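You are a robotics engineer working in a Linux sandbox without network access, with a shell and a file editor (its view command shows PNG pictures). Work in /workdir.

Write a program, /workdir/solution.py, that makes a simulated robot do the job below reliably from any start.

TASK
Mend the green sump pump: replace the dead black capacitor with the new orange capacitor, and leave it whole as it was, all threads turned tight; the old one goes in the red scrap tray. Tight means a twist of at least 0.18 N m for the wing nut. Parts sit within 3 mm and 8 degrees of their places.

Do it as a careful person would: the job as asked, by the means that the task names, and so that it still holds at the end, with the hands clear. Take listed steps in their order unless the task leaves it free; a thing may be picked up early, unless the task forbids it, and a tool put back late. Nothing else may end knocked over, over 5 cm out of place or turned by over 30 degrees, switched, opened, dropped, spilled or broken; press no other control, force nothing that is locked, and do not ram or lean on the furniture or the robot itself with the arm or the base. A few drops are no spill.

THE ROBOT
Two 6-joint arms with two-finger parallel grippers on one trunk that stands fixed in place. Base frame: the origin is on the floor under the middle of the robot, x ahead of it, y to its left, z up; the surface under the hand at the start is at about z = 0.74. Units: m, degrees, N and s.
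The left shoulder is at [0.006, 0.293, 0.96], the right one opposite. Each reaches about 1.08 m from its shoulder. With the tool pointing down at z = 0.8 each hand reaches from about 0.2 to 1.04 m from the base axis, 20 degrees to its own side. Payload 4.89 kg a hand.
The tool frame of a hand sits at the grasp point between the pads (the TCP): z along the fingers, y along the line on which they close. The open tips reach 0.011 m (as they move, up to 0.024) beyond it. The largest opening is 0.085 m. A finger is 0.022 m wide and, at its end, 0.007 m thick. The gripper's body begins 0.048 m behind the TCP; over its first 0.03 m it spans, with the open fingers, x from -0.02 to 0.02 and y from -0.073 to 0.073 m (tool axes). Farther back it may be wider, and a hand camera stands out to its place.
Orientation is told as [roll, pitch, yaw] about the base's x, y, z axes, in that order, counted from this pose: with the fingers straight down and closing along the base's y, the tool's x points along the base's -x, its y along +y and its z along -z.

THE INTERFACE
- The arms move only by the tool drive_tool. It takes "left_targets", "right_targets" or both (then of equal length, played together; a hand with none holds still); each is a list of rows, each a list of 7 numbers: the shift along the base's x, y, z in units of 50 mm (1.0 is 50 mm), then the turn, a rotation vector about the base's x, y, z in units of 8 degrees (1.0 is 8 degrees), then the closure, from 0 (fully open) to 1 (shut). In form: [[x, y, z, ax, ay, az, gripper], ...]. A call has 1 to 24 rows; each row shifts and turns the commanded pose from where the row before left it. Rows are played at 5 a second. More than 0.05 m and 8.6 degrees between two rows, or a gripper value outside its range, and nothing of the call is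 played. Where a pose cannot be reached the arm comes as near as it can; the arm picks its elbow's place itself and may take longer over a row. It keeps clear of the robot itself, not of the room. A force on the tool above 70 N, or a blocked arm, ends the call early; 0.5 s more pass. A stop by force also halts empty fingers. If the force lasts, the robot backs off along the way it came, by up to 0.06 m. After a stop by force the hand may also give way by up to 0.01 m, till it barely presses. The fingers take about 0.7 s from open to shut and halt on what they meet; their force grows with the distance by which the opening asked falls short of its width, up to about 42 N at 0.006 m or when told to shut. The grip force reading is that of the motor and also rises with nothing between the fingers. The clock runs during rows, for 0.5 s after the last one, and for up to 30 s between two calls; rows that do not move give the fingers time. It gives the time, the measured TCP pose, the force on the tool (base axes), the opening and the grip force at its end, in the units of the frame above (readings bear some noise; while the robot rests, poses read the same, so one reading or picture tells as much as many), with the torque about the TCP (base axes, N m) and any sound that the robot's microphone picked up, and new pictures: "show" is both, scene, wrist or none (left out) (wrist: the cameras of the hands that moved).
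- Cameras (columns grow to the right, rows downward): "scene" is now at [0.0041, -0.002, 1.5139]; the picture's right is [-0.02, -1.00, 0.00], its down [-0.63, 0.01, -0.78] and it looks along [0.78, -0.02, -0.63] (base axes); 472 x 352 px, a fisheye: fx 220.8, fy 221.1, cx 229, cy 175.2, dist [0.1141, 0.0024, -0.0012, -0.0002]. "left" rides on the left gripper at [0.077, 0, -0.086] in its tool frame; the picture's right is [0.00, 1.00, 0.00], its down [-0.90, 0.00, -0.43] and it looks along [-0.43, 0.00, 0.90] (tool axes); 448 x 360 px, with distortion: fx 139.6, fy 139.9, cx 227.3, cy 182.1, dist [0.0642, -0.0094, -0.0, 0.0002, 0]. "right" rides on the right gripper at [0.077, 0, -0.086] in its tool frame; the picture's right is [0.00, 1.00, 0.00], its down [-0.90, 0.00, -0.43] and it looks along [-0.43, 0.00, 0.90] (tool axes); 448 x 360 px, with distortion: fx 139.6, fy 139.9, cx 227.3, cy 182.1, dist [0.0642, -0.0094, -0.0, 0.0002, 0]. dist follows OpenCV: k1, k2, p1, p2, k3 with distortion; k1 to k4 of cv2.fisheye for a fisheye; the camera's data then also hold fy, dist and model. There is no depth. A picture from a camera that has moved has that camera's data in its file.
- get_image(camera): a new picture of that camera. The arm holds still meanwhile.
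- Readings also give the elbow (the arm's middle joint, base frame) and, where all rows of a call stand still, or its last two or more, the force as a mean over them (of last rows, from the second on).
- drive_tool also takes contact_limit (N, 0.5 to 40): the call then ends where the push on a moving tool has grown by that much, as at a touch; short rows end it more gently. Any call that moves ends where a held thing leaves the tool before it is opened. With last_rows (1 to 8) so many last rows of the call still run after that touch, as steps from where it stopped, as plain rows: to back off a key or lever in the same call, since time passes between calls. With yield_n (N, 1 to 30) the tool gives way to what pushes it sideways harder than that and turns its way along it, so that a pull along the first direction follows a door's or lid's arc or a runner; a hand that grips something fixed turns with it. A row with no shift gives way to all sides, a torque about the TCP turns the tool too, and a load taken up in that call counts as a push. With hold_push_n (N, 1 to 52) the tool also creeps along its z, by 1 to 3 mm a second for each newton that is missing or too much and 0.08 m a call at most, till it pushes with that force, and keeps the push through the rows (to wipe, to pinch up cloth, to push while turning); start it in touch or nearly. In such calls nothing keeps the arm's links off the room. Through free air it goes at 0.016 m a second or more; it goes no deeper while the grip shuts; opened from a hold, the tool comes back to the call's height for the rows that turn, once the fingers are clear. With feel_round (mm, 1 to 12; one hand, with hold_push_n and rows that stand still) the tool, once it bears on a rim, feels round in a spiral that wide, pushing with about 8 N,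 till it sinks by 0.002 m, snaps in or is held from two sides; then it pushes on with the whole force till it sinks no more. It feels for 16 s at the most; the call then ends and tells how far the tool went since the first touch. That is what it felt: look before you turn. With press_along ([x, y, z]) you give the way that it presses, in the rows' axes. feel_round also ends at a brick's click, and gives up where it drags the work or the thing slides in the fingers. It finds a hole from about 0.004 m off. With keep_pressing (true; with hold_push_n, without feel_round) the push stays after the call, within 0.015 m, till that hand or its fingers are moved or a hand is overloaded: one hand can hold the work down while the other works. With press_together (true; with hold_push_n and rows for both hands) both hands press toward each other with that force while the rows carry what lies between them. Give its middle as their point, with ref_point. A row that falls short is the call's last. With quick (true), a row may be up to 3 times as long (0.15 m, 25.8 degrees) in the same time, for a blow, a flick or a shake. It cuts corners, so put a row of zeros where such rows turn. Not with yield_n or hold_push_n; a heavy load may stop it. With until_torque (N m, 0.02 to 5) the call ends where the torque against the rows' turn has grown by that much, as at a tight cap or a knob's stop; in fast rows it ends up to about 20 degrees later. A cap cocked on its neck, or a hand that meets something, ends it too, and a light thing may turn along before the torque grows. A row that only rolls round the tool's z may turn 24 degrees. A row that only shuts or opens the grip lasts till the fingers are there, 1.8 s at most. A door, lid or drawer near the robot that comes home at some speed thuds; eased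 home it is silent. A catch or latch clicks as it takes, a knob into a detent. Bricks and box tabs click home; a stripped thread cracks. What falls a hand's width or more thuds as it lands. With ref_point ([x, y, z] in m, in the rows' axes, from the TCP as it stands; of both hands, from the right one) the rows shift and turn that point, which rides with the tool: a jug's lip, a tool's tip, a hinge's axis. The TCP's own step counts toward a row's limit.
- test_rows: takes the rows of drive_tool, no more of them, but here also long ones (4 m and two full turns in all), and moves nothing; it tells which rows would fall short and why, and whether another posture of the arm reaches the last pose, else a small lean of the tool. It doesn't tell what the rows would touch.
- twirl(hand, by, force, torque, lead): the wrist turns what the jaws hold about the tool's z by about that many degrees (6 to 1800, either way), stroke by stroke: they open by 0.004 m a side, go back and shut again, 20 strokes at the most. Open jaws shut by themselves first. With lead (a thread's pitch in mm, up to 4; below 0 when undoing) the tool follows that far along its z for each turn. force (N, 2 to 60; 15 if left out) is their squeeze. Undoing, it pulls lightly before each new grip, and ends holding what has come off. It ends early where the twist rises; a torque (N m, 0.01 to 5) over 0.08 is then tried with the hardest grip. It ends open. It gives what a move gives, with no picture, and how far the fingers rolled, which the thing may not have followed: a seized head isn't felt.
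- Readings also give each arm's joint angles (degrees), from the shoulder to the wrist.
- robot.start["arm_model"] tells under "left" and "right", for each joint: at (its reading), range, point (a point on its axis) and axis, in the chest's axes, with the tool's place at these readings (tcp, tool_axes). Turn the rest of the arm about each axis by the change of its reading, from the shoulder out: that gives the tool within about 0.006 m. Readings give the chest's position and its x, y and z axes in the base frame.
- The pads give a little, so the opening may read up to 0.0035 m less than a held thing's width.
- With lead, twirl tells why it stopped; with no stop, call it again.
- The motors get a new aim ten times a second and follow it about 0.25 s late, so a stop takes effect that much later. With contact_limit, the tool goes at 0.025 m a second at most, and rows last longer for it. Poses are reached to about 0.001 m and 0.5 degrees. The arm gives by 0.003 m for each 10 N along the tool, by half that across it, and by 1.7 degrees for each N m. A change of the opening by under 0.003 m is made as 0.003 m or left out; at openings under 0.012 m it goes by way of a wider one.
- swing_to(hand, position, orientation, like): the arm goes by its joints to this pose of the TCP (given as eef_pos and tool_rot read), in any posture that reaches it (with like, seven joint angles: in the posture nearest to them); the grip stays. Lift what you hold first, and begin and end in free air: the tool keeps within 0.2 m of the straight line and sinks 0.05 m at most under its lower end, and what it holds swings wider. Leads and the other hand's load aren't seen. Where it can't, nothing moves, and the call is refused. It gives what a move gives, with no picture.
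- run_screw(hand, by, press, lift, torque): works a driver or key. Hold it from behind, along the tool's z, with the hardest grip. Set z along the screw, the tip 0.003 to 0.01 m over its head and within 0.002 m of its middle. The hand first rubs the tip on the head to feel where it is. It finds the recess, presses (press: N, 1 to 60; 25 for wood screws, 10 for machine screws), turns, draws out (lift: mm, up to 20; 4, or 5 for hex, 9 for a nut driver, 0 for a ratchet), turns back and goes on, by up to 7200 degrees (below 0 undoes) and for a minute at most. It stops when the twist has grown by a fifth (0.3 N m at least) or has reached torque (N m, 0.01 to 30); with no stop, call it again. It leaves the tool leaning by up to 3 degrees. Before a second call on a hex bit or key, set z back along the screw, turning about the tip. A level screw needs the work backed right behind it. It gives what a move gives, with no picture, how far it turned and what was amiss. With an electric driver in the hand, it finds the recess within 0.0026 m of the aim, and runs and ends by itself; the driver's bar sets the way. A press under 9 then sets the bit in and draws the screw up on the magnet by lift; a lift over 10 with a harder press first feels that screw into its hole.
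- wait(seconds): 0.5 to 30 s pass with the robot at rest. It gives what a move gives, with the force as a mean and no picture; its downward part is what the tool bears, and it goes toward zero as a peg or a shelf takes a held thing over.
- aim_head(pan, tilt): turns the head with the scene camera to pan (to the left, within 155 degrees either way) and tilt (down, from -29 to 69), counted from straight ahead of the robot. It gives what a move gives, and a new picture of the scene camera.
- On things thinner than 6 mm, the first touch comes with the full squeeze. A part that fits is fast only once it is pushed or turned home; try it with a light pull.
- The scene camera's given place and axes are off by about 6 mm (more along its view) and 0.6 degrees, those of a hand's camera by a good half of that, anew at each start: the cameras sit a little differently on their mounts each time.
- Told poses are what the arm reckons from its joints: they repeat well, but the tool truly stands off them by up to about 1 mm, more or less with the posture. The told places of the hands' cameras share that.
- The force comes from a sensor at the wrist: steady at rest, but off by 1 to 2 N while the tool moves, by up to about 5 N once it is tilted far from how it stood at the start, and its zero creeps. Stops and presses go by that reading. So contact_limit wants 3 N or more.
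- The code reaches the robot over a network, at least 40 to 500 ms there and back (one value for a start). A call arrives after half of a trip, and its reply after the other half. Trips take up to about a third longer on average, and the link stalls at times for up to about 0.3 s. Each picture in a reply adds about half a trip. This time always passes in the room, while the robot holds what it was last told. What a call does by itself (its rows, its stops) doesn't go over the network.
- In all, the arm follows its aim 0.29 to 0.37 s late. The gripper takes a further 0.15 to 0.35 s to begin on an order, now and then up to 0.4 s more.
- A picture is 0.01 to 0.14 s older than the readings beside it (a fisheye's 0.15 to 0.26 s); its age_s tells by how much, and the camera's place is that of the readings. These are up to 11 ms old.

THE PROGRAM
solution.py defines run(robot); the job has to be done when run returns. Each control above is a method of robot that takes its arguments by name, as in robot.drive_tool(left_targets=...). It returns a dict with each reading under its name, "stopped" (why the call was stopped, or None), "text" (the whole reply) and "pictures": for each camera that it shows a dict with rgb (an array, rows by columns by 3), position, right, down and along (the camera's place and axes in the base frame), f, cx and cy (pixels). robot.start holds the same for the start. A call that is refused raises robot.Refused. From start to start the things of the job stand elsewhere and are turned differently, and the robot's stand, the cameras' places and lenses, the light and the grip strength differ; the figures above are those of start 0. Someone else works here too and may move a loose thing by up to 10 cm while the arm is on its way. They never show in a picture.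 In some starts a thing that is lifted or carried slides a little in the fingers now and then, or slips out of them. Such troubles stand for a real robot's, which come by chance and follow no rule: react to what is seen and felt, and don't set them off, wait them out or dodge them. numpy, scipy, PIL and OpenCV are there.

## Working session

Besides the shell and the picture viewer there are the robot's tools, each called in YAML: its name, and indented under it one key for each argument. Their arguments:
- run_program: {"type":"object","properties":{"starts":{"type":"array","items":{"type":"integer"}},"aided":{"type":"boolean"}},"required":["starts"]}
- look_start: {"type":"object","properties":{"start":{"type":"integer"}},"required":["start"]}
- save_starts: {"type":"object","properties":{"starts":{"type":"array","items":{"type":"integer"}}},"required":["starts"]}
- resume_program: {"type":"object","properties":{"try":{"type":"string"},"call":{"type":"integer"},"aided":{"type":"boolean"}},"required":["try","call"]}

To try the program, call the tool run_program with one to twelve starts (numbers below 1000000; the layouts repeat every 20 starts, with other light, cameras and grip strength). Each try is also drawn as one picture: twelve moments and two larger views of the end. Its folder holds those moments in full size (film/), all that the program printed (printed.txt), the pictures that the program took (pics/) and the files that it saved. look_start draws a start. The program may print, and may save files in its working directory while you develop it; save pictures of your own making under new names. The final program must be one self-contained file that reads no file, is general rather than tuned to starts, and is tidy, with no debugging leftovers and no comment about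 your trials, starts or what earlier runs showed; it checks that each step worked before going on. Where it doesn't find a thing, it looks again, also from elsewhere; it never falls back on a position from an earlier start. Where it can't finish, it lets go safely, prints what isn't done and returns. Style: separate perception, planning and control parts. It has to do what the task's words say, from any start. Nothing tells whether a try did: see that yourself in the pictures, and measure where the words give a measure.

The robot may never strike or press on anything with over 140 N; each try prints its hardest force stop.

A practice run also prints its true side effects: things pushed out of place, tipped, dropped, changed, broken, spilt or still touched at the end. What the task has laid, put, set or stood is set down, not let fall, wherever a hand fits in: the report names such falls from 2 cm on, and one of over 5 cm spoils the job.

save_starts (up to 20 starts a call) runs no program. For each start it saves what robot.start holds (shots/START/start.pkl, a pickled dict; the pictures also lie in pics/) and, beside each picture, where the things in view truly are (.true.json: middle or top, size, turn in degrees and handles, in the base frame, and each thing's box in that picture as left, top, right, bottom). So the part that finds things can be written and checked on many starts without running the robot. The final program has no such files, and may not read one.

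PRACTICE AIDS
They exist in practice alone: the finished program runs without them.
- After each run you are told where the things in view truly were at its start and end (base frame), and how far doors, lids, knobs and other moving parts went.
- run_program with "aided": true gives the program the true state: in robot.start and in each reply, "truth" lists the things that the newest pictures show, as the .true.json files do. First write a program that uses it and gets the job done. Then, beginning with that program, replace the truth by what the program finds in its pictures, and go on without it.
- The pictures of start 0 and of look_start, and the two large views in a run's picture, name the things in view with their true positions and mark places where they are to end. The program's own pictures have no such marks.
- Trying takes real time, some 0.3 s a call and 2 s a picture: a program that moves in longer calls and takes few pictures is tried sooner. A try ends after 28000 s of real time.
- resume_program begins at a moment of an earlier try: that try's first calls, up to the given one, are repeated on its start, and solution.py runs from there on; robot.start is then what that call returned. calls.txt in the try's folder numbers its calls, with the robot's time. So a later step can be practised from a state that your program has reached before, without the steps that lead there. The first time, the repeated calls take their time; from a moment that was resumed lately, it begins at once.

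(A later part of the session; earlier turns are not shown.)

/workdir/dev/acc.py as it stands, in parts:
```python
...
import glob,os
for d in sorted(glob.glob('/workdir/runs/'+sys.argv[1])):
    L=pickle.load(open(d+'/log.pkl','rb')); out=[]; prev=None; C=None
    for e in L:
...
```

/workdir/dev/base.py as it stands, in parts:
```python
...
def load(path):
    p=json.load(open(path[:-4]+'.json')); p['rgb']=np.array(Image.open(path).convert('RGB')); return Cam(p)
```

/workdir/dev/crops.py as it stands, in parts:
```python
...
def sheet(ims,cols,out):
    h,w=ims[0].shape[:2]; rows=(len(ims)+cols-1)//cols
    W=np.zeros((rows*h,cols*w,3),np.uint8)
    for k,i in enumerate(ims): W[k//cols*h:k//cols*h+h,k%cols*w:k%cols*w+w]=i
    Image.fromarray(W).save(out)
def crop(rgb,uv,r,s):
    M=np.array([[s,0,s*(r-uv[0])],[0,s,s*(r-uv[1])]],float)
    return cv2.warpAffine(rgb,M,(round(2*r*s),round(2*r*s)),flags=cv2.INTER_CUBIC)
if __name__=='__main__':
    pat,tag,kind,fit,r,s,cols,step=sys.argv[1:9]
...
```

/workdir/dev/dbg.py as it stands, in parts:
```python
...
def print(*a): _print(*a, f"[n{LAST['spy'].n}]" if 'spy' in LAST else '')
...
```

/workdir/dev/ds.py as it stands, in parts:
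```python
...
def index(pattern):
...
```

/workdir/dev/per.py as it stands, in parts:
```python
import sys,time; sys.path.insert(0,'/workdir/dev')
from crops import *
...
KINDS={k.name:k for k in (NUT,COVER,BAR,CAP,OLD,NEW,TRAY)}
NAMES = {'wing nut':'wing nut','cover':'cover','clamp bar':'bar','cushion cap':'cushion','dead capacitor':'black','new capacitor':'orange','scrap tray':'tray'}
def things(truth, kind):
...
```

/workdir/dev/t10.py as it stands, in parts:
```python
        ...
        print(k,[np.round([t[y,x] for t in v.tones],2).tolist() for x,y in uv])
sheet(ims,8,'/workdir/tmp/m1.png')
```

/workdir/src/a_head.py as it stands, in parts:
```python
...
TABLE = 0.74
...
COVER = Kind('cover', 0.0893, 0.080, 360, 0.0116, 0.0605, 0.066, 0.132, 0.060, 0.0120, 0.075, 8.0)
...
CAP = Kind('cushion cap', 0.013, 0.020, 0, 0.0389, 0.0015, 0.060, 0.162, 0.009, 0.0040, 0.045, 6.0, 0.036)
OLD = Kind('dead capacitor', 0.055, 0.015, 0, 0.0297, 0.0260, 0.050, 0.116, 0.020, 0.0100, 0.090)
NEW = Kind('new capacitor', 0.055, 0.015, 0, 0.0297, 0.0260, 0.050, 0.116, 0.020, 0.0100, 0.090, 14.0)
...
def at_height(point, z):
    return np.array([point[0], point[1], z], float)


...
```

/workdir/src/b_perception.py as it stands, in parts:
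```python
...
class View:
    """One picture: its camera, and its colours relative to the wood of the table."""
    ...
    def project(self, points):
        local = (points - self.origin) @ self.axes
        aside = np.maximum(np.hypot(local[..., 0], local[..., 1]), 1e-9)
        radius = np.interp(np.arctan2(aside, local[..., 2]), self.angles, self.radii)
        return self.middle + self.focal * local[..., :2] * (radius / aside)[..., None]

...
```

run_program:
  starts: [100,101,102,103,104,105,106,107,108,109,110,111]
  aided: true

```text
start 100: the program ran to its end; ended at 580 s after 243 calls; force stops 0; side effects: sump cap dead on the floor; sump cover on the floor; sump cap dead was dropped, not set down; picture: runs/024_start100/film.png
truly, at the start (base frame, m): new orange capacitor middle [0.747, -0.329, 0.767], turned -178.0 degrees; sump pump cover middle [0.857, -0.13, 0.918], turned -90.0 degrees; wing nut middle [0.811, -0.071, 0.93], turned -90.0 degrees; wing nut middle [0.811, -0.189, 0.93], turned -90.0 degrees; red scrap tray top [0.743, 0.103, 0.744], turned -55.0 degrees; red scrap tray middle [0.743, 0.103, 0.755], turned -55.0 degrees
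truly, at the end (base frame, m): new orange capacitor middle [0.794, -0.233, 0.767], turned -173.0 degrees; red cushion cap middle [0.564, -0.308, 0.746], turned -110.0 degrees; sump pump cover middle [-0.722, -0.425, 0.035], turned -15.0 degrees; clamp bar middle [0.655, -0.111, 0.744], turned -90.0 degrees; wing nut middle [0.63, -0.391, 0.746], turned 92.0 degrees; wing nut middle [0.546, -0.339, 0.75], turned -118.0 degrees; wing nut middle [0.656, -0.211, 0.75], turned -53.0 degrees; dead black capacitor middle [0.277, 0.652, 0.015], turned -118.0 degrees; red scrap tray top [0.743, 0.103, 0.744], turned -55.0 degrees
DROP wing nut [n42]
AT wing nut [-0.216, -0.26, 0.006] r 0.338 yaw 92.0 tilt 98 [n50]
DROP wing nut [n88]
AT wing nut [-0.3, -0.208, 0.01] r 0.365 yaw -118.0 tilt 180 [n96]
DROP wing nut [n126]
AT wing nut [-0.19, -0.08, 0.01] r 0.206 yaw -53.0 tilt 0 [n134]
DROP cover [n146]
AT cover [-1.568, -0.294, -0.705] r 1.595 yaw -15.0 tilt 134 [n154]
DROP clamp bar [n160]
AT clamp bar [-0.191, 0.02, 0.004] r 0.192 yaw -90.0 tilt 0 [n168]
DROP cushion cap [n180]
AT cushion cap [-0.282, -0.177, 0.006] r 0.333 yaw -110.0 tilt 180 [n188]
DROP dead capacitor [n200]
LOST dead capacitor [n208]
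DROP new capacitor [n218]
AT new capacitor [-0.052, -0.102, 0.027] r 0.114 yaw -173.0 tilt 0 [n226]
calls 235 t 579.8 cpu 4.3 [n235]

start 101: the program ran to its end; ended at 565 s after 217 calls; force stops 0; side effects: none; picture: runs/024_start101/film.png
truly, at the start (base frame, m): new orange capacitor middle [0.726, -0.151, 0.767], turned 35.0 degrees; sump pump cover middle [0.807, 0.02, 0.918], turned -90.0 degrees; wing nut middle [0.863, 0.02, 0.93], turned -90.0 degrees; wing nut middle [0.761, -0.039, 0.93], turned -90.0 degrees; red scrap tray top [0.795, 0.273, 0.744], turned -68.0 degrees
truly, at the end (base frame, m): new orange capacitor middle [0.726, -0.151, 0.767], turned 35.0 degrees; red cushion cap middle [0.798, 0.021, 0.911], turned -87.0 degrees; sump pump cover middle [0.608, -0.024, 0.786], turned -80.0 degrees; clamp bar middle [0.695, 0.102, 0.744], turned -124.0 degrees; wing nut middle [0.615, 0.121, 0.75], turned 67.0 degrees; wing nut middle [0.666, 0.18, 0.75], turned 82.0 degrees; dead black capacitor middle [0.795, 0.02, 0.883], turned -90.0 degrees; red scrap tray top [0.795, 0.273, 0.744], turned -68.0 degrees
DROP wing nut [n50]
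AT wing nut [-0.18, 0.101, 0.01] r 0.206 yaw 67.0 tilt 0 [n58]
DROP wing nut [n95]
AT wing nut [-0.129, 0.16, 0.01] r 0.206 yaw 82.0 tilt 0 [n103]
DROP wing nut [n134]
AT wing nut [-0.06, -0.109, 0.01] r 0.124 yaw 137.0 tilt 180 [n142]
DROP cover [n154]
AT cover [-0.187, -0.044, 0.046] r 0.192 yaw -80.0 tilt 0 [n162]
DROP clamp bar [n174]
AT clamp bar [-0.1, 0.082, 0.004] r 0.129 yaw -124.0 tilt 0 [n182]
DROP cushion cap [n194]
AT cushion cap [0.003, 0.001, 0.171] r 0.003 yaw -87.0 tilt 15 [n202]
calls 211 t 564.5 cpu 3.7 [n211]

start 102: the program ran to its end; ended at 556 s after 240 calls; force stops 1, the hardest at 70 N; side effects: none; picture: runs/024_start102/film.png
truly, at the start (base frame, m): new orange capacitor middle [0.813, 0.031, 0.767], turned 0.0 degrees; sump pump cover middle [0.707, 0.02, 0.918], turned -90.0 degrees; wing nut middle [0.763, 0.02, 0.93], turned -90.0 degrees; wing nut middle [0.661, 0.079, 0.93], turned -90.0 degrees; wing nut middle [0.661, -0.039, 0.93], turned -90.0 degrees; red scrap tray top [0.637, 0.235, 0.744], turned -74.0 degrees
truly, at the end (base frame, m): new orange capacitor middle [0.813, 0.031, 0.767], turned 0.0 degrees; red cushion cap middle [0.593, 0.131, 0.746], turned -154.0 degrees; sump pump cover middle [0.431, -0.01, 0.786], turned -90.0 degrees; clamp bar middle [0.482, 0.208, 0.744], turned -94.0 degrees; wing nut middle [0.477, 0.3, 0.746], turned 153.0 degrees; wing nut middle [0.537, 0.129, 0.75], turned 117.0 degrees; wing nut middle [0.587, -0.01, 0.746], turned 135.0 degrees; dead black capacitor middle [0.636, 0.233, 0.771], turned -90.0 degrees; red scrap tray top [0.637, 0.235, 0.744], turned -74.0 degrees
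DROP wing nut [n51]
AT wing nut [-0.218, 0.281, 0.006] r 0.355 yaw 153.0 tilt 98 [n59]
DROP wing nut [n96]
AT wing nut [-0.18, 0.101, 0.01] r 0.206 yaw 47.0 tilt 0 [n104]
DROP wing nut [n136]
AT wing nut [-0.108, -0.029, 0.006] r 0.111 yaw 135.0 tilt 98 [n144]
DROP cover [n156]
AT cover [-0.264, -0.029, 0.046] r 0.265 yaw -90.0 tilt 0 [n164]
DROP clamp bar [n174]
AT clamp bar [-0.213, 0.189, 0.004] r 0.284 yaw -94.0 tilt 0 [n182]
DROP cushion cap [n194]
AT cushion cap [-0.102, 0.112, 0.006] r 0.151 yaw -154.0 tilt 0 [n202]
DROP dead capacitor [n214]
AT dead capacitor [-0.059, 0.214, 0.031] r 0.222 yaw -90.0 tilt 0 [n222]
the hand met something on its way [n229]
calls 233 t 556.3 cpu 4.1 [n233]

start 103: the program ran to its end; ended at 415 s after 164 calls; force stops 0; side effects: sump cover is still touched; picture: runs/024_start103/film.png
truly, at the start (base frame, m): new orange capacitor middle [0.782, 0.01, 0.767], turned 137.0 degrees; sump pump cover middle [0.657, -0.08, 0.918], turned -90.0 degrees; wing nut middle [0.713, -0.08, 0.93], turned -90.0 degrees; wing nut middle [0.611, -0.021, 0.93], turned -90.0 degrees; wing nut middle [0.611, -0.139, 0.93], turned -90.0 degrees; red scrap tray top [0.513, 0.118, 0.744], turned -59.0 degrees; casing tube middle [0.655, 0.33, 0.809], turned -90.0 degrees; red scrap tray middle [0.513, 0.118, 0.755], turned -59.0 degrees; green sump pump middle [0.653, -0.092, 0.836], turned -90.0 degrees
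truly, at the end (base frame, m): new orange capacitor middle [0.782, 0.01, 0.767], turned 137.0 degrees; sump pump cover middle [0.652, -0.099, 0.94], turned -102.0 degrees; wing nut middle [0.563, -0.141, 0.75], turned -73.0 degrees; wing nut middle [0.534, -0.099, 0.746], turned -129.0 degrees; wing nut middle [0.572, -0.25, 0.75], turned 158.0 degrees; red scrap tray top [0.513, 0.118, 0.744], turned -59.0 degrees; green sump pump middle [0.654, -0.093, 0.836], turned -90.0 degrees; red scrap tray middle [0.513, 0.118, 0.755], turned -59.0 degrees; casing tube middle [0.655, 0.33, 0.809], turned -90.0 degrees
DROP wing nut [n42]
AT wing nut [-0.083, -0.06, 0.01] r 0.102 yaw -73.0 tilt 0 [n50]
DROP wing nut [n87]
AT wing nut [-0.112, -0.018, 0.006] r 0.113 yaw -129.0 tilt 98 [n95]
DROP wing nut [n127]
AT wing nut [-0.074, -0.169, 0.01] r 0.185 yaw 158.0 tilt 180 [n135]
DROP cover [n147]
AT cover [0.006, -0.018, 0.2] r 0.02 yaw -103.0 tilt 26 [n155]
Traceback (most recent call last):
  File "solution.py", line 1573, in lab
    else: job.remove(part)
          ~~~~~~~~~~^^^^^^
  File "solution.py", line 1346, in remove
    self.park(part, self.main)
    ~~~~~~~~~^^^^^^^^^^^^^^^^^
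  File "solution.py", line 1191, in park
    self.set_down(route)
    ~~~~~~~~~~~~~^^^^^^^
  File "solution.py", line 1172, in set_down
    tcp = self.carry(route, 0.03)
  File "solution.py", line 1157, in carry
    self.travel(tcp + UP * height, grasp.yaw, grasp.lean)
    ~~~~~~~~~~~^^^^^^^^^^^^^^^^^^^^^^^^^^^^^^^^^^^^^^^^^^
  File "solution.py", line 963, in travel
    self.expect_free(arm.pause().play())
    ~~~~~~~~~~~~~~~~^^^^^^^^^^^^^^^^^^^^
  File "solution.py", line 975, in expect_free
    raise Mishap(f'the {self.load.part.kind.name} left the fingers')
<run_path>.Mishap: the cover left the fingers

During handling of the above exception, another exception occurred:

Traceback (most recent call last):
  File "solution.py", line 1509, in run
    try: _run(spy)
         ~~~~^^^^^
  File "solution.py", line 1578, in <lambda>
    _run=lambda spy: lab(spy)
                     ~~~^^^^^
  File "solution.py", line 1576, in lab
    if study(part) and part.kind is not NUT: break
       ~~~~~^^^^^^
  File "solution.py", line 1567, in study
    job.travel(tcp,yaw); arm.look()
    ~~~~~~~~~~^^^^^^^^^
  File "solution.py", line 967, in travel
    raise Mishap('the arm fell short of its goal')
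<run_path>.Mishap: the arm fell short of its goal
calls 160 t 414.5 cpu 3.5 [n160]

start 104: the program ran to its end; ended at 410 s after 161 calls; force stops 0; side effects: none; picture: runs/024_start104/film.png
truly, at the start (base frame, m): new orange capacitor middle [0.647, -0.112, 0.767], turned -179.0 degrees; sump pump cover middle [0.757, -0.03, 0.918], turned -90.0 degrees; wing nut middle [0.813, -0.03, 0.93], turned -90.0 degrees; wing nut middle [0.711, 0.029, 0.93], turned -90.0 degrees; wing nut middle [0.711, -0.089, 0.93], turned -90.0 degrees; red scrap tray top [0.664, 0.167, 0.744], turned -106.0 degrees; green sump pump middle [0.753, -0.042, 0.836], turned -90.0 degrees
truly, at the end (base frame, m): new orange capacitor middle [0.647, -0.112, 0.767], turned -179.0 degrees; sump pump cover middle [0.757, -0.03, 0.918], turned -90.0 degrees; wing nut middle [0.807, -0.135, 0.746], turned 58.0 degrees; wing nut middle [0.566, -0.13, 0.75], turned 46.0 degrees; wing nut middle [0.601, -0.178, 0.746], turned 57.0 degrees; red scrap tray top [0.664, 0.167, 0.744], turned -106.0 degrees
DROP wing nut [n42]
AT wing nut [0.044, -0.011, 0.199] r 0.046 yaw -51.0 tilt 19 [n50]
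DROP wing nut [n87]
AT wing nut [-0.18, -0.099, 0.01] r 0.205 yaw 46.0 tilt 0 [n95]
DROP wing nut [n126]
AT wing nut [0.061, -0.104, 0.006] r 0.121 yaw 58.0 tilt 98 [n134]
DROP cover [n140]
AT cover [0.011, 0.001, 0.178] r 0.011 yaw -90.0 tilt 0 [n148]
calls 157 t 410.0 cpu 3.4 [n157]

start 105: the program ran to its end; ended at 474 s after 202 calls; force stops 0; side effects: none; picture: runs/024_start105/film.png
truly, at the start (base frame, m): new orange capacitor middle [0.728, -0.149, 0.767], turned 16.0 degrees; sump pump cover middle [0.607, 0.02, 0.918], turned -90.0 degrees; wing nut middle [0.663, 0.02, 0.93], turned -90.0 degrees; wing nut middle [0.561, 0.079, 0.93], turned -90.0 degrees; wing nut middle [0.561, -0.039, 0.93], turned -90.0 degrees; red scrap tray top [0.689, 0.204, 0.744], turned -125.0 degrees
truly, at the end (base frame, m): new orange capacitor middle [0.728, -0.149, 0.767], turned 16.0 degrees; red cushion cap middle [0.595, 0.02, 0.908], turned -90.0 degrees; sump pump cover middle [0.405, 0.081, 0.786], turned -90.0 degrees; clamp bar middle [0.595, 0.02, 0.921], turned -35.0 degrees; wing nut middle [0.436, 0.211, 0.746], turned -28.0 degrees; wing nut middle [0.482, 0.227, 0.75], turned -119.0 degrees; wing nut middle [0.514, 0.026, 0.75], turned -9.0 degrees; dead black capacitor middle [0.595, 0.02, 0.883], turned -90.0 degrees; red scrap tray top [0.689, 0.204, 0.744], turned -125.0 degrees
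DROP wing nut [n49]
AT wing nut [-0.159, 0.19, 0.006] r 0.248 yaw -28.0 tilt 98 [n57]
DROP wing nut [n94]
AT wing nut [-0.113, 0.206, 0.01] r 0.235 yaw -119.0 tilt 180 [n102]
DROP wing nut [n140]
AT wing nut [-0.081, 0.005, 0.01] r 0.081 yaw -9.0 tilt 0 [n148]
DROP cover [n160]
AT cover [-0.19, 0.06, 0.046] r 0.199 yaw -90.0 tilt 0 [n168]
DROP clamp bar [n180]
AT clamp bar [-0.0, -0.001, 0.181] r 0.001 yaw -35.0 tilt 0 [n188]
calls 197 t 473.8 cpu 3.3 [n197]

start 106: the program ran to its end; ended at 594 s after 254 calls; force stops 0; side effects: sump nut2 on the floor; sump cap dead was dropped, not set down; picture: runs/024_start106/film.png
truly, at the start (base frame, m): new orange capacitor middle [0.809, 0.051, 0.767], turned -111.0 degrees; sump pump cover middle [0.657, 0.02, 0.918], turned -90.0 degrees; wing nut middle [0.713, 0.02, 0.93], turned -90.0 degrees; wing nut middle [0.611, 0.079, 0.93], turned -90.0 degrees; wing nut middle [0.611, -0.039, 0.93], turned -90.0 degrees; red scrap tray top [0.598, 0.235, 0.744], turned -77.0 degrees; green sump pump middle [0.653, 0.008, 0.836], turned -90.0 degrees
truly, at the end (base frame, m): red cushion cap middle [0.468, 0.199, 0.746], turned -96.0 degrees; sump pump cover middle [0.547, 0.104, 0.798], turned -101.0 degrees; clamp bar middle [0.392, 0.077, 0.744], turned 93.0 degrees; wing nut middle [0.418, 0.0, 0.75], turned 66.0 degrees; wing nut middle [-0.08, -0.277, 0.006], turned -137.0 degrees; dead black capacitor middle [0.648, 0.131, 0.755], turned -125.0 degrees; red scrap tray top [0.598, 0.237, 0.744], turned -77.0 degrees
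DROP wing nut [n50]
AT wing nut [-0.226, -0.019, 0.01] r 0.227 yaw 66.0 tilt 0 [n58]
DROP wing nut [n93]
AT wing nut [-0.18, 0.102, 0.01] r 0.207 yaw 49.0 tilt 0 [n101]
DROP wing nut [n132]
AT wing nut [-0.125, 0.093, 0.01] r 0.156 yaw -53.0 tilt 0 [n140]
DROP cover [n152]
AT cover [-0.097, 0.084, 0.058] r 0.128 yaw -101.0 tilt 17 [n160]
DROP clamp bar [n172]
AT clamp bar [-0.252, 0.058, 0.004] r 0.258 yaw 93.0 tilt 180 [n180]
DROP cushion cap [n192]
AT cushion cap [-0.176, 0.18, 0.006] r 0.252 yaw -96.0 tilt 180 [n200]
DROP dead capacitor [n212]
AT dead capacitor [0.004, 0.112, 0.015] r 0.112 yaw -125.0 tilt 90 [n220]
DROP new capacitor [n235]
AT new capacitor [0.133, 0.005, 0.015] r 0.133 yaw -51.0 tilt 90 [n243]
calls 246 t 594.0 cpu 4.1 [n246]

start 107: the program ran to its end; ended at 511 s after 211 calls; force stops 0; side effects: none; picture: runs/024_start107/film.png
truly, at the start (base frame, m): new orange capacitor middle [0.884, -0.227, 0.767], turned 110.0 degrees; sump pump cover middle [0.807, -0.08, 0.918], turned -90.0 degrees; wing nut middle [0.863, -0.08, 0.93], turned -90.0 degrees; wing nut middle [0.761, -0.021, 0.93], turned -90.0 degrees; wing nut middle [0.761, -0.139, 0.93], turned -90.0 degrees; red scrap tray top [0.752, 0.126, 0.744], turned -125.0 degrees
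truly, at the end (base frame, m): new orange capacitor middle [0.884, -0.227, 0.767], turned 110.0 degrees; red cushion cap middle [0.796, -0.08, 0.908], turned -57.0 degrees; sump pump cover middle [0.77, -0.238, 0.786], turned -3.0 degrees; clamp bar middle [0.606, -0.04, 0.744], turned -90.0 degrees; wing nut middle [0.605, -0.16, 0.75], turned -73.0 degrees; wing nut middle [0.678, -0.176, 0.75], turned 42.0 degrees; wing nut middle [0.67, -0.109, 0.75], turned -50.0 degrees; dead black capacitor middle [0.795, -0.08, 0.883], turned -90.0 degrees; red scrap tray top [0.752, 0.126, 0.744], turned -125.0 degrees
DROP wing nut [n44]
AT wing nut [-0.191, -0.08, 0.01] r 0.207 yaw -73.0 tilt 0 [n52]
DROP wing nut [n89]
AT wing nut [-0.118, -0.096, 0.01] r 0.152 yaw 42.0 tilt 0 [n97]
DROP wing nut [n128]
AT wing nut [-0.126, -0.029, 0.01] r 0.129 yaw -50.0 tilt 0 [n136]
DROP cover [n148]
AT cover [-0.026, -0.158, 0.046] r 0.16 yaw -3.0 tilt 0 [n156]
DROP clamp bar [n168]
AT clamp bar [-0.19, 0.04, 0.004] r 0.194 yaw -90.0 tilt 0 [n176]
DROP cushion cap [n188]
AT cushion cap [0.0, 0.0, 0.168] r 0.0 yaw -57.0 tilt 0 [n196]
calls 205 t 510.7 cpu 3.8 [n205]

start 108: the program ran to its end; ended at 586 s after 248 calls; force stops 0; side effects: sump cap dead was dropped, not set down; picture: runs/024_start108/film.png
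truly, at the start (base frame, m): new orange capacitor middle [0.618, -0.145, 0.767], turned 6.0 degrees; sump pump cover middle [0.757, -0.03, 0.918], turned -90.0 degrees; wing nut middle [0.711, 0.029, 0.93], turned -90.0 degrees; wing nut middle [0.711, -0.089, 0.93], turned -90.0 degrees; red scrap tray top [0.627, 0.201, 0.744], turned -95.0 degrees
truly, at the end (base frame, m): new orange capacitor middle [0.662, -0.145, 0.755], turned -3.0 degrees; red cushion cap middle [0.665, -0.22, 0.746], turned -90.0 degrees; sump pump cover middle [0.575, 0.031, 0.786], turned -91.0 degrees; clamp bar middle [0.525, -0.12, 0.744], turned -90.0 degrees; wing nut middle [0.42, -0.021, 0.75], turned -68.0 degrees; wing nut middle [0.433, -0.197, 0.746], turned -21.0 degrees; wing nut middle [0.651, -0.076, 0.746], turned -86.0 degrees; dead black capacitor middle [0.623, 0.207, 0.771], turned -75.0 degrees; red scrap tray top [0.627, 0.201, 0.744], turned -95.0 degrees
DROP wing nut [n43]
AT wing nut [-0.324, 0.01, 0.01] r 0.325 yaw -68.0 tilt 0 [n51]
DROP wing nut [n87]
AT wing nut [-0.311, -0.166, 0.006] r 0.353 yaw -21.0 tilt 98 [n95]
DROP wing nut [n125]
AT wing nut [-0.093, -0.045, 0.006] r 0.104 yaw -86.0 tilt 98 [n133]
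DROP cover [n145]
AT cover [-0.169, 0.061, 0.046] r 0.18 yaw -90.0 tilt 0 [n153]
DROP clamp bar [n165]
AT clamp bar [-0.219, -0.089, 0.004] r 0.237 yaw -90.0 tilt 0 [n173]
DROP cushion cap [n185]
AT cushion cap [-0.079, -0.189, 0.006] r 0.205 yaw -90.0 tilt 0 [n193]
DROP dead capacitor [n205]
AT dead capacitor [-0.121, 0.238, 0.031] r 0.267 yaw -75.0 tilt 0 [n213]
DROP new capacitor [n223]
AT new capacitor [-0.082, -0.114, 0.015] r 0.141 yaw -3.0 tilt 90 [n231]
calls 240 t 585.8 cpu 4.2 [n240]

start 109: the program ran to its end; ended at 613 s after 243 calls; force stops 0; side effects: sump cap dead was dropped, not set down; picture: runs/024_start109/film.png
truly, at the start (base frame, m): new orange capacitor middle [0.595, -0.087, 0.767], turned 150.0 degrees; sump pump cover middle [0.757, 0.02, 0.918], turned -90.0 degrees; wing nut middle [0.813, 0.02, 0.93], turned -90.0 degrees; wing nut middle [0.711, 0.079, 0.93], turned -90.0 degrees; wing nut middle [0.711, -0.039, 0.93], turned -90.0 degrees; red scrap tray top [0.808, 0.201, 0.744], turned -85.0 degrees
truly, at the end (base frame, m): new orange capacitor middle [0.595, -0.087, 0.767], turned 150.0 degrees; red cushion cap middle [0.699, 0.155, 0.746], turned -135.0 degrees; sump pump cover middle [0.591, 0.064, 0.783], turned -31.0 degrees; clamp bar middle [0.702, 0.074, 0.747], turned -144.0 degrees; wing nut middle [0.548, 0.139, 0.75], turned 68.0 degrees; wing nut middle [0.615, 0.179, 0.75], turned 51.0 degrees; dead black capacitor middle [0.722, 0.017, 0.887], turned -104.0 degrees; red scrap tray top [0.808, 0.201, 0.744], turned -85.0 degrees
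DROP wing nut [n54]
AT wing nut [-0.188, 0.102, 0.01] r 0.214 yaw 68.0 tilt 0 [n62]
DROP wing nut [n100]
AT wing nut [-0.13, 0.159, 0.01] r 0.206 yaw 51.0 tilt 0 [n108]
DROP wing nut [n139]
AT wing nut [-0.079, -0.072, 0.01] r 0.107 yaw 151.0 tilt 180 [n147]
DROP cover [n159]
AT cover [-0.192, -0.011, 0.043] r 0.192 yaw -67.0 tilt 144 [n167]
DROP clamp bar [n179]
AT clamp bar [-0.043, 0.054, 0.007] r 0.069 yaw -144.0 tilt 90 [n187]
DROP cushion cap [n199]
AT cushion cap [-0.046, 0.135, 0.006] r 0.143 yaw -135.0 tilt 0 [n207]
DROP dead capacitor [n219]
AT dead capacitor [-0.023, -0.003, 0.147] r 0.023 yaw -104.0 tilt 89 [n227]
calls 236 t 613.0 cpu 3.8 [n236]

start 110: the program ran to its end; ended at 438 s after 164 calls; force stops 0; side effects: none; picture: runs/024_start110/film.png
truly, at the start (base frame, m): new orange capacitor middle [0.832, -0.022, 0.767], turned 156.0 degrees; sump pump cover middle [0.657, -0.03, 0.918], turned -90.0 degrees; wing nut middle [0.713, -0.03, 0.93], turned -90.0 degrees; wing nut middle [0.611, 0.029, 0.93], turned -90.0 degrees; wing nut middle [0.611, -0.089, 0.93], turned -90.0 degrees; red scrap tray top [0.686, 0.174, 0.744], turned -66.0 degrees; green sump pump middle [0.653, -0.042, 0.836], turned -90.0 degrees
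truly, at the end (base frame, m): new orange capacitor middle [0.832, -0.022, 0.767], turned 156.0 degrees; sump pump cover middle [0.656, -0.03, 0.918], turned -90.0 degrees; wing nut middle [0.446, -0.132, 0.746], turned -80.0 degrees; wing nut middle [0.611, 0.029, 0.933], turned 52.0 degrees; wing nut middle [0.504, -0.18, 0.75], turned -65.0 degrees; red scrap tray top [0.686, 0.174, 0.744], turned -66.0 degrees
DROP wing nut [n41]
AT wing nut [-0.199, -0.102, 0.006] r 0.224 yaw -80.0 tilt 98 [n49]
DROP wing nut [n86]
AT wing nut [-0.034, 0.059, 0.193] r 0.068 yaw 50.0 tilt 0 [n94]
DROP wing nut [n125]
AT wing nut [-0.141, -0.15, 0.01] r 0.206 yaw -65.0 tilt 0 [n133]
AT cover [0.011, -0.0, 0.178] r 0.011 yaw -90.0 tilt 0 [n152]
calls 161 t 437.6 cpu 3.4 [n161]

start 111: the program ran to its end; ended at 496 s after 184 calls; force stops 0; side effects: none; picture: runs/024_start111/film.png
truly, at the start (base frame, m): new orange capacitor middle [0.739, -0.133, 0.767], turned -141.0 degrees; sump pump cover middle [0.657, 0.02, 0.918], turned -90.0 degrees; wing nut middle [0.713, 0.02, 0.93], turned -90.0 degrees; wing nut middle [0.611, 0.079, 0.93], turned -90.0 degrees; wing nut middle [0.611, -0.039, 0.93], turned -90.0 degrees; red scrap tray top [0.733, 0.256, 0.744], turned -119.0 degrees; casing tube middle [0.655, 0.43, 0.809], turned -90.0 degrees; green sump pump middle [0.654, 0.008, 0.836], turned -90.0 degrees
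truly, at the end (base frame, m): new orange capacitor middle [0.739, -0.133, 0.767], turned -141.0 degrees; red cushion cap middle [0.645, 0.02, 0.908], turned -90.0 degrees; sump pump cover middle [0.462, -0.018, 0.786], turned -83.0 degrees; clamp bar middle [0.614, 0.062, 0.876], turned -117.0 degrees; wing nut middle [0.368, -0.098, 0.746], turned 174.0 degrees; wing nut middle [0.494, 0.111, 0.75], turned 48.0 degrees; wing nut middle [0.53, -0.175, 0.746], turned 145.0 degrees; dead black capacitor middle [0.645, 0.02, 0.883], turned -90.0 degrees; red scrap tray top [0.733, 0.256, 0.744], turned -119.0 degrees
DROP wing nut [n52]
AT wing nut [0.067, -0.001, 0.196] r 0.067 yaw 71.0 tilt 0 [n60]
DROP wing nut [n92]
AT wing nut [-0.152, 0.09, 0.01] r 0.177 yaw 48.0 tilt 0 [n100]
DROP wing nut [n130]
AT wing nut [-0.116, -0.196, 0.006] r 0.228 yaw 145.0 tilt 98 [n138]
DROP cover [n144]
AT cover [-0.184, -0.039, 0.046] r 0.188 yaw -83.0 tilt 0 [n152]
DROP clamp bar [n162]
AT clamp bar [-0.032, 0.041, 0.136] r 0.052 yaw -117.0 tilt 180 [n170]
calls 179 t 496.1 cpu 3.3 [n179]
```

```bash
cd /workdir && cat > dev/labds.py <<'E'
import sys; sys.path.insert(0,'/workdir/dev')
from per import *
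import re
def cases(pattern):
    out=[]
    for d in sorted(glob.glob('/workdir/runs/'+pattern)):
        run=os.path.basename(d); D=index(run); L=pickle.load(open(d+'/log.pkl','rb'))
        C=[things(e['truth'],COVER) for e in D if things(e['truth'],COVER)][0][0][0]; C=at_height(C,TABLE)
        for m in re.finditer(r'AT (.*?) (\[.*?\]) r \S+ yaw (\S+) tilt (\S+) \[n(\d+)\]',open(d+'/printed.txt').read()):
            n=int(m[5]); p=C+np.array(eval(m[2]))
            es=[e for e in D if 'study' in e['tag'] and n-6<=e['n']<=n+7]
            T=[t for e in es for t in e['truth'] if NAMES[m[1]] in t['name'] and 'centre' in t]
            t=min(T,key=lambda t:np.linalg.norm(t['centre']-p))
            out.append(dict(run=run,kind=KINDS[m[1]],C=C,p=np.array(t['centre']),yaw=float(m[3]),tilt=int(m[4]),far=[e for e in es if e['n']<=n],near=[e for e in es if e['n']>n],D=D,t=t))
    return out
if __name__=='__main__':
    K=cases('024_*'); ims=[]
    for c in K:
        if c['tilt']>10 and c['p'][2]>0.7 and c['kind'] is not COVER and c['near']:
            for e in (c['far'][0],c['near'][0]):
                p=pic(e); v=View(p); d=np.linalg.norm(v.origin-c['p'])
                r=140*max(0.028,c['kind'].height*0.75,c['kind'].radius*1.2)/d*1.25
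                im=crop(p['rgb'],v.project(c['p']),r,70/r)[:140,:140]
                cv2.putText(im,f"{c['run'][-3:]} t{c['tilt']} y{c['yaw']:.0f}",(2,12),0,0.4,(255,255,255),1); ims.append(im)
    sheet(ims,10,'/workdir/tmp/m1.png'); print(len(ims))
E
python3 dev/labds.py
```

```text
46
```

View /workdir/tmp/m1.png

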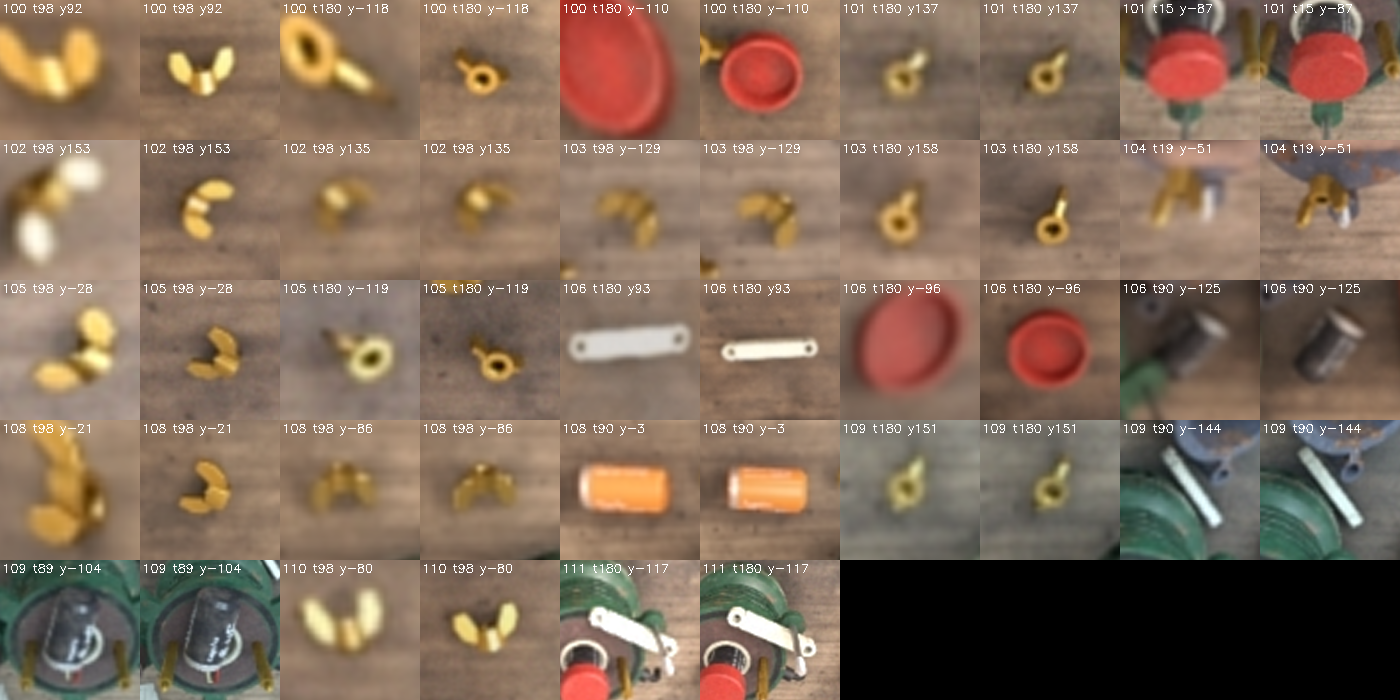

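```bash
cd /workdir && python3 - <<'E'
import sys; sys.path.insert(0,'dev')
from labds import *
K=cases('024_*'); ims=[]
for c in K:
    if (c['kind'] in (NEW,OLD) and c['p'][2]>0.7 and c['p'][2]<0.8 and (c['tilt']>10 or c['kind'] is NEW)) or (c['kind'] is CAP and c['p'][2]<0.8):
        for e in (c['near'] or c['far'])[:3]:
            p=pic(e); v=View(p); d=np.linalg.norm(v.origin-c['p'])
            r=140*max(0.024,c['kind'].height*0.7)/d*1.25
            im=crop(p['rgb'],v.project(c['p']),r,80/r)[:160,:160]
            cv2.putText(im,f"{c['run'][-3:]} t{c['tilt']} y{c['yaw']:.0f}",(2,12),0,0.4,(255,255,255),1); ims.append(im)
sheet(ims,9,'/workdir/tmp/m1.png'); print(len(ims))
E
```

```text
27
```

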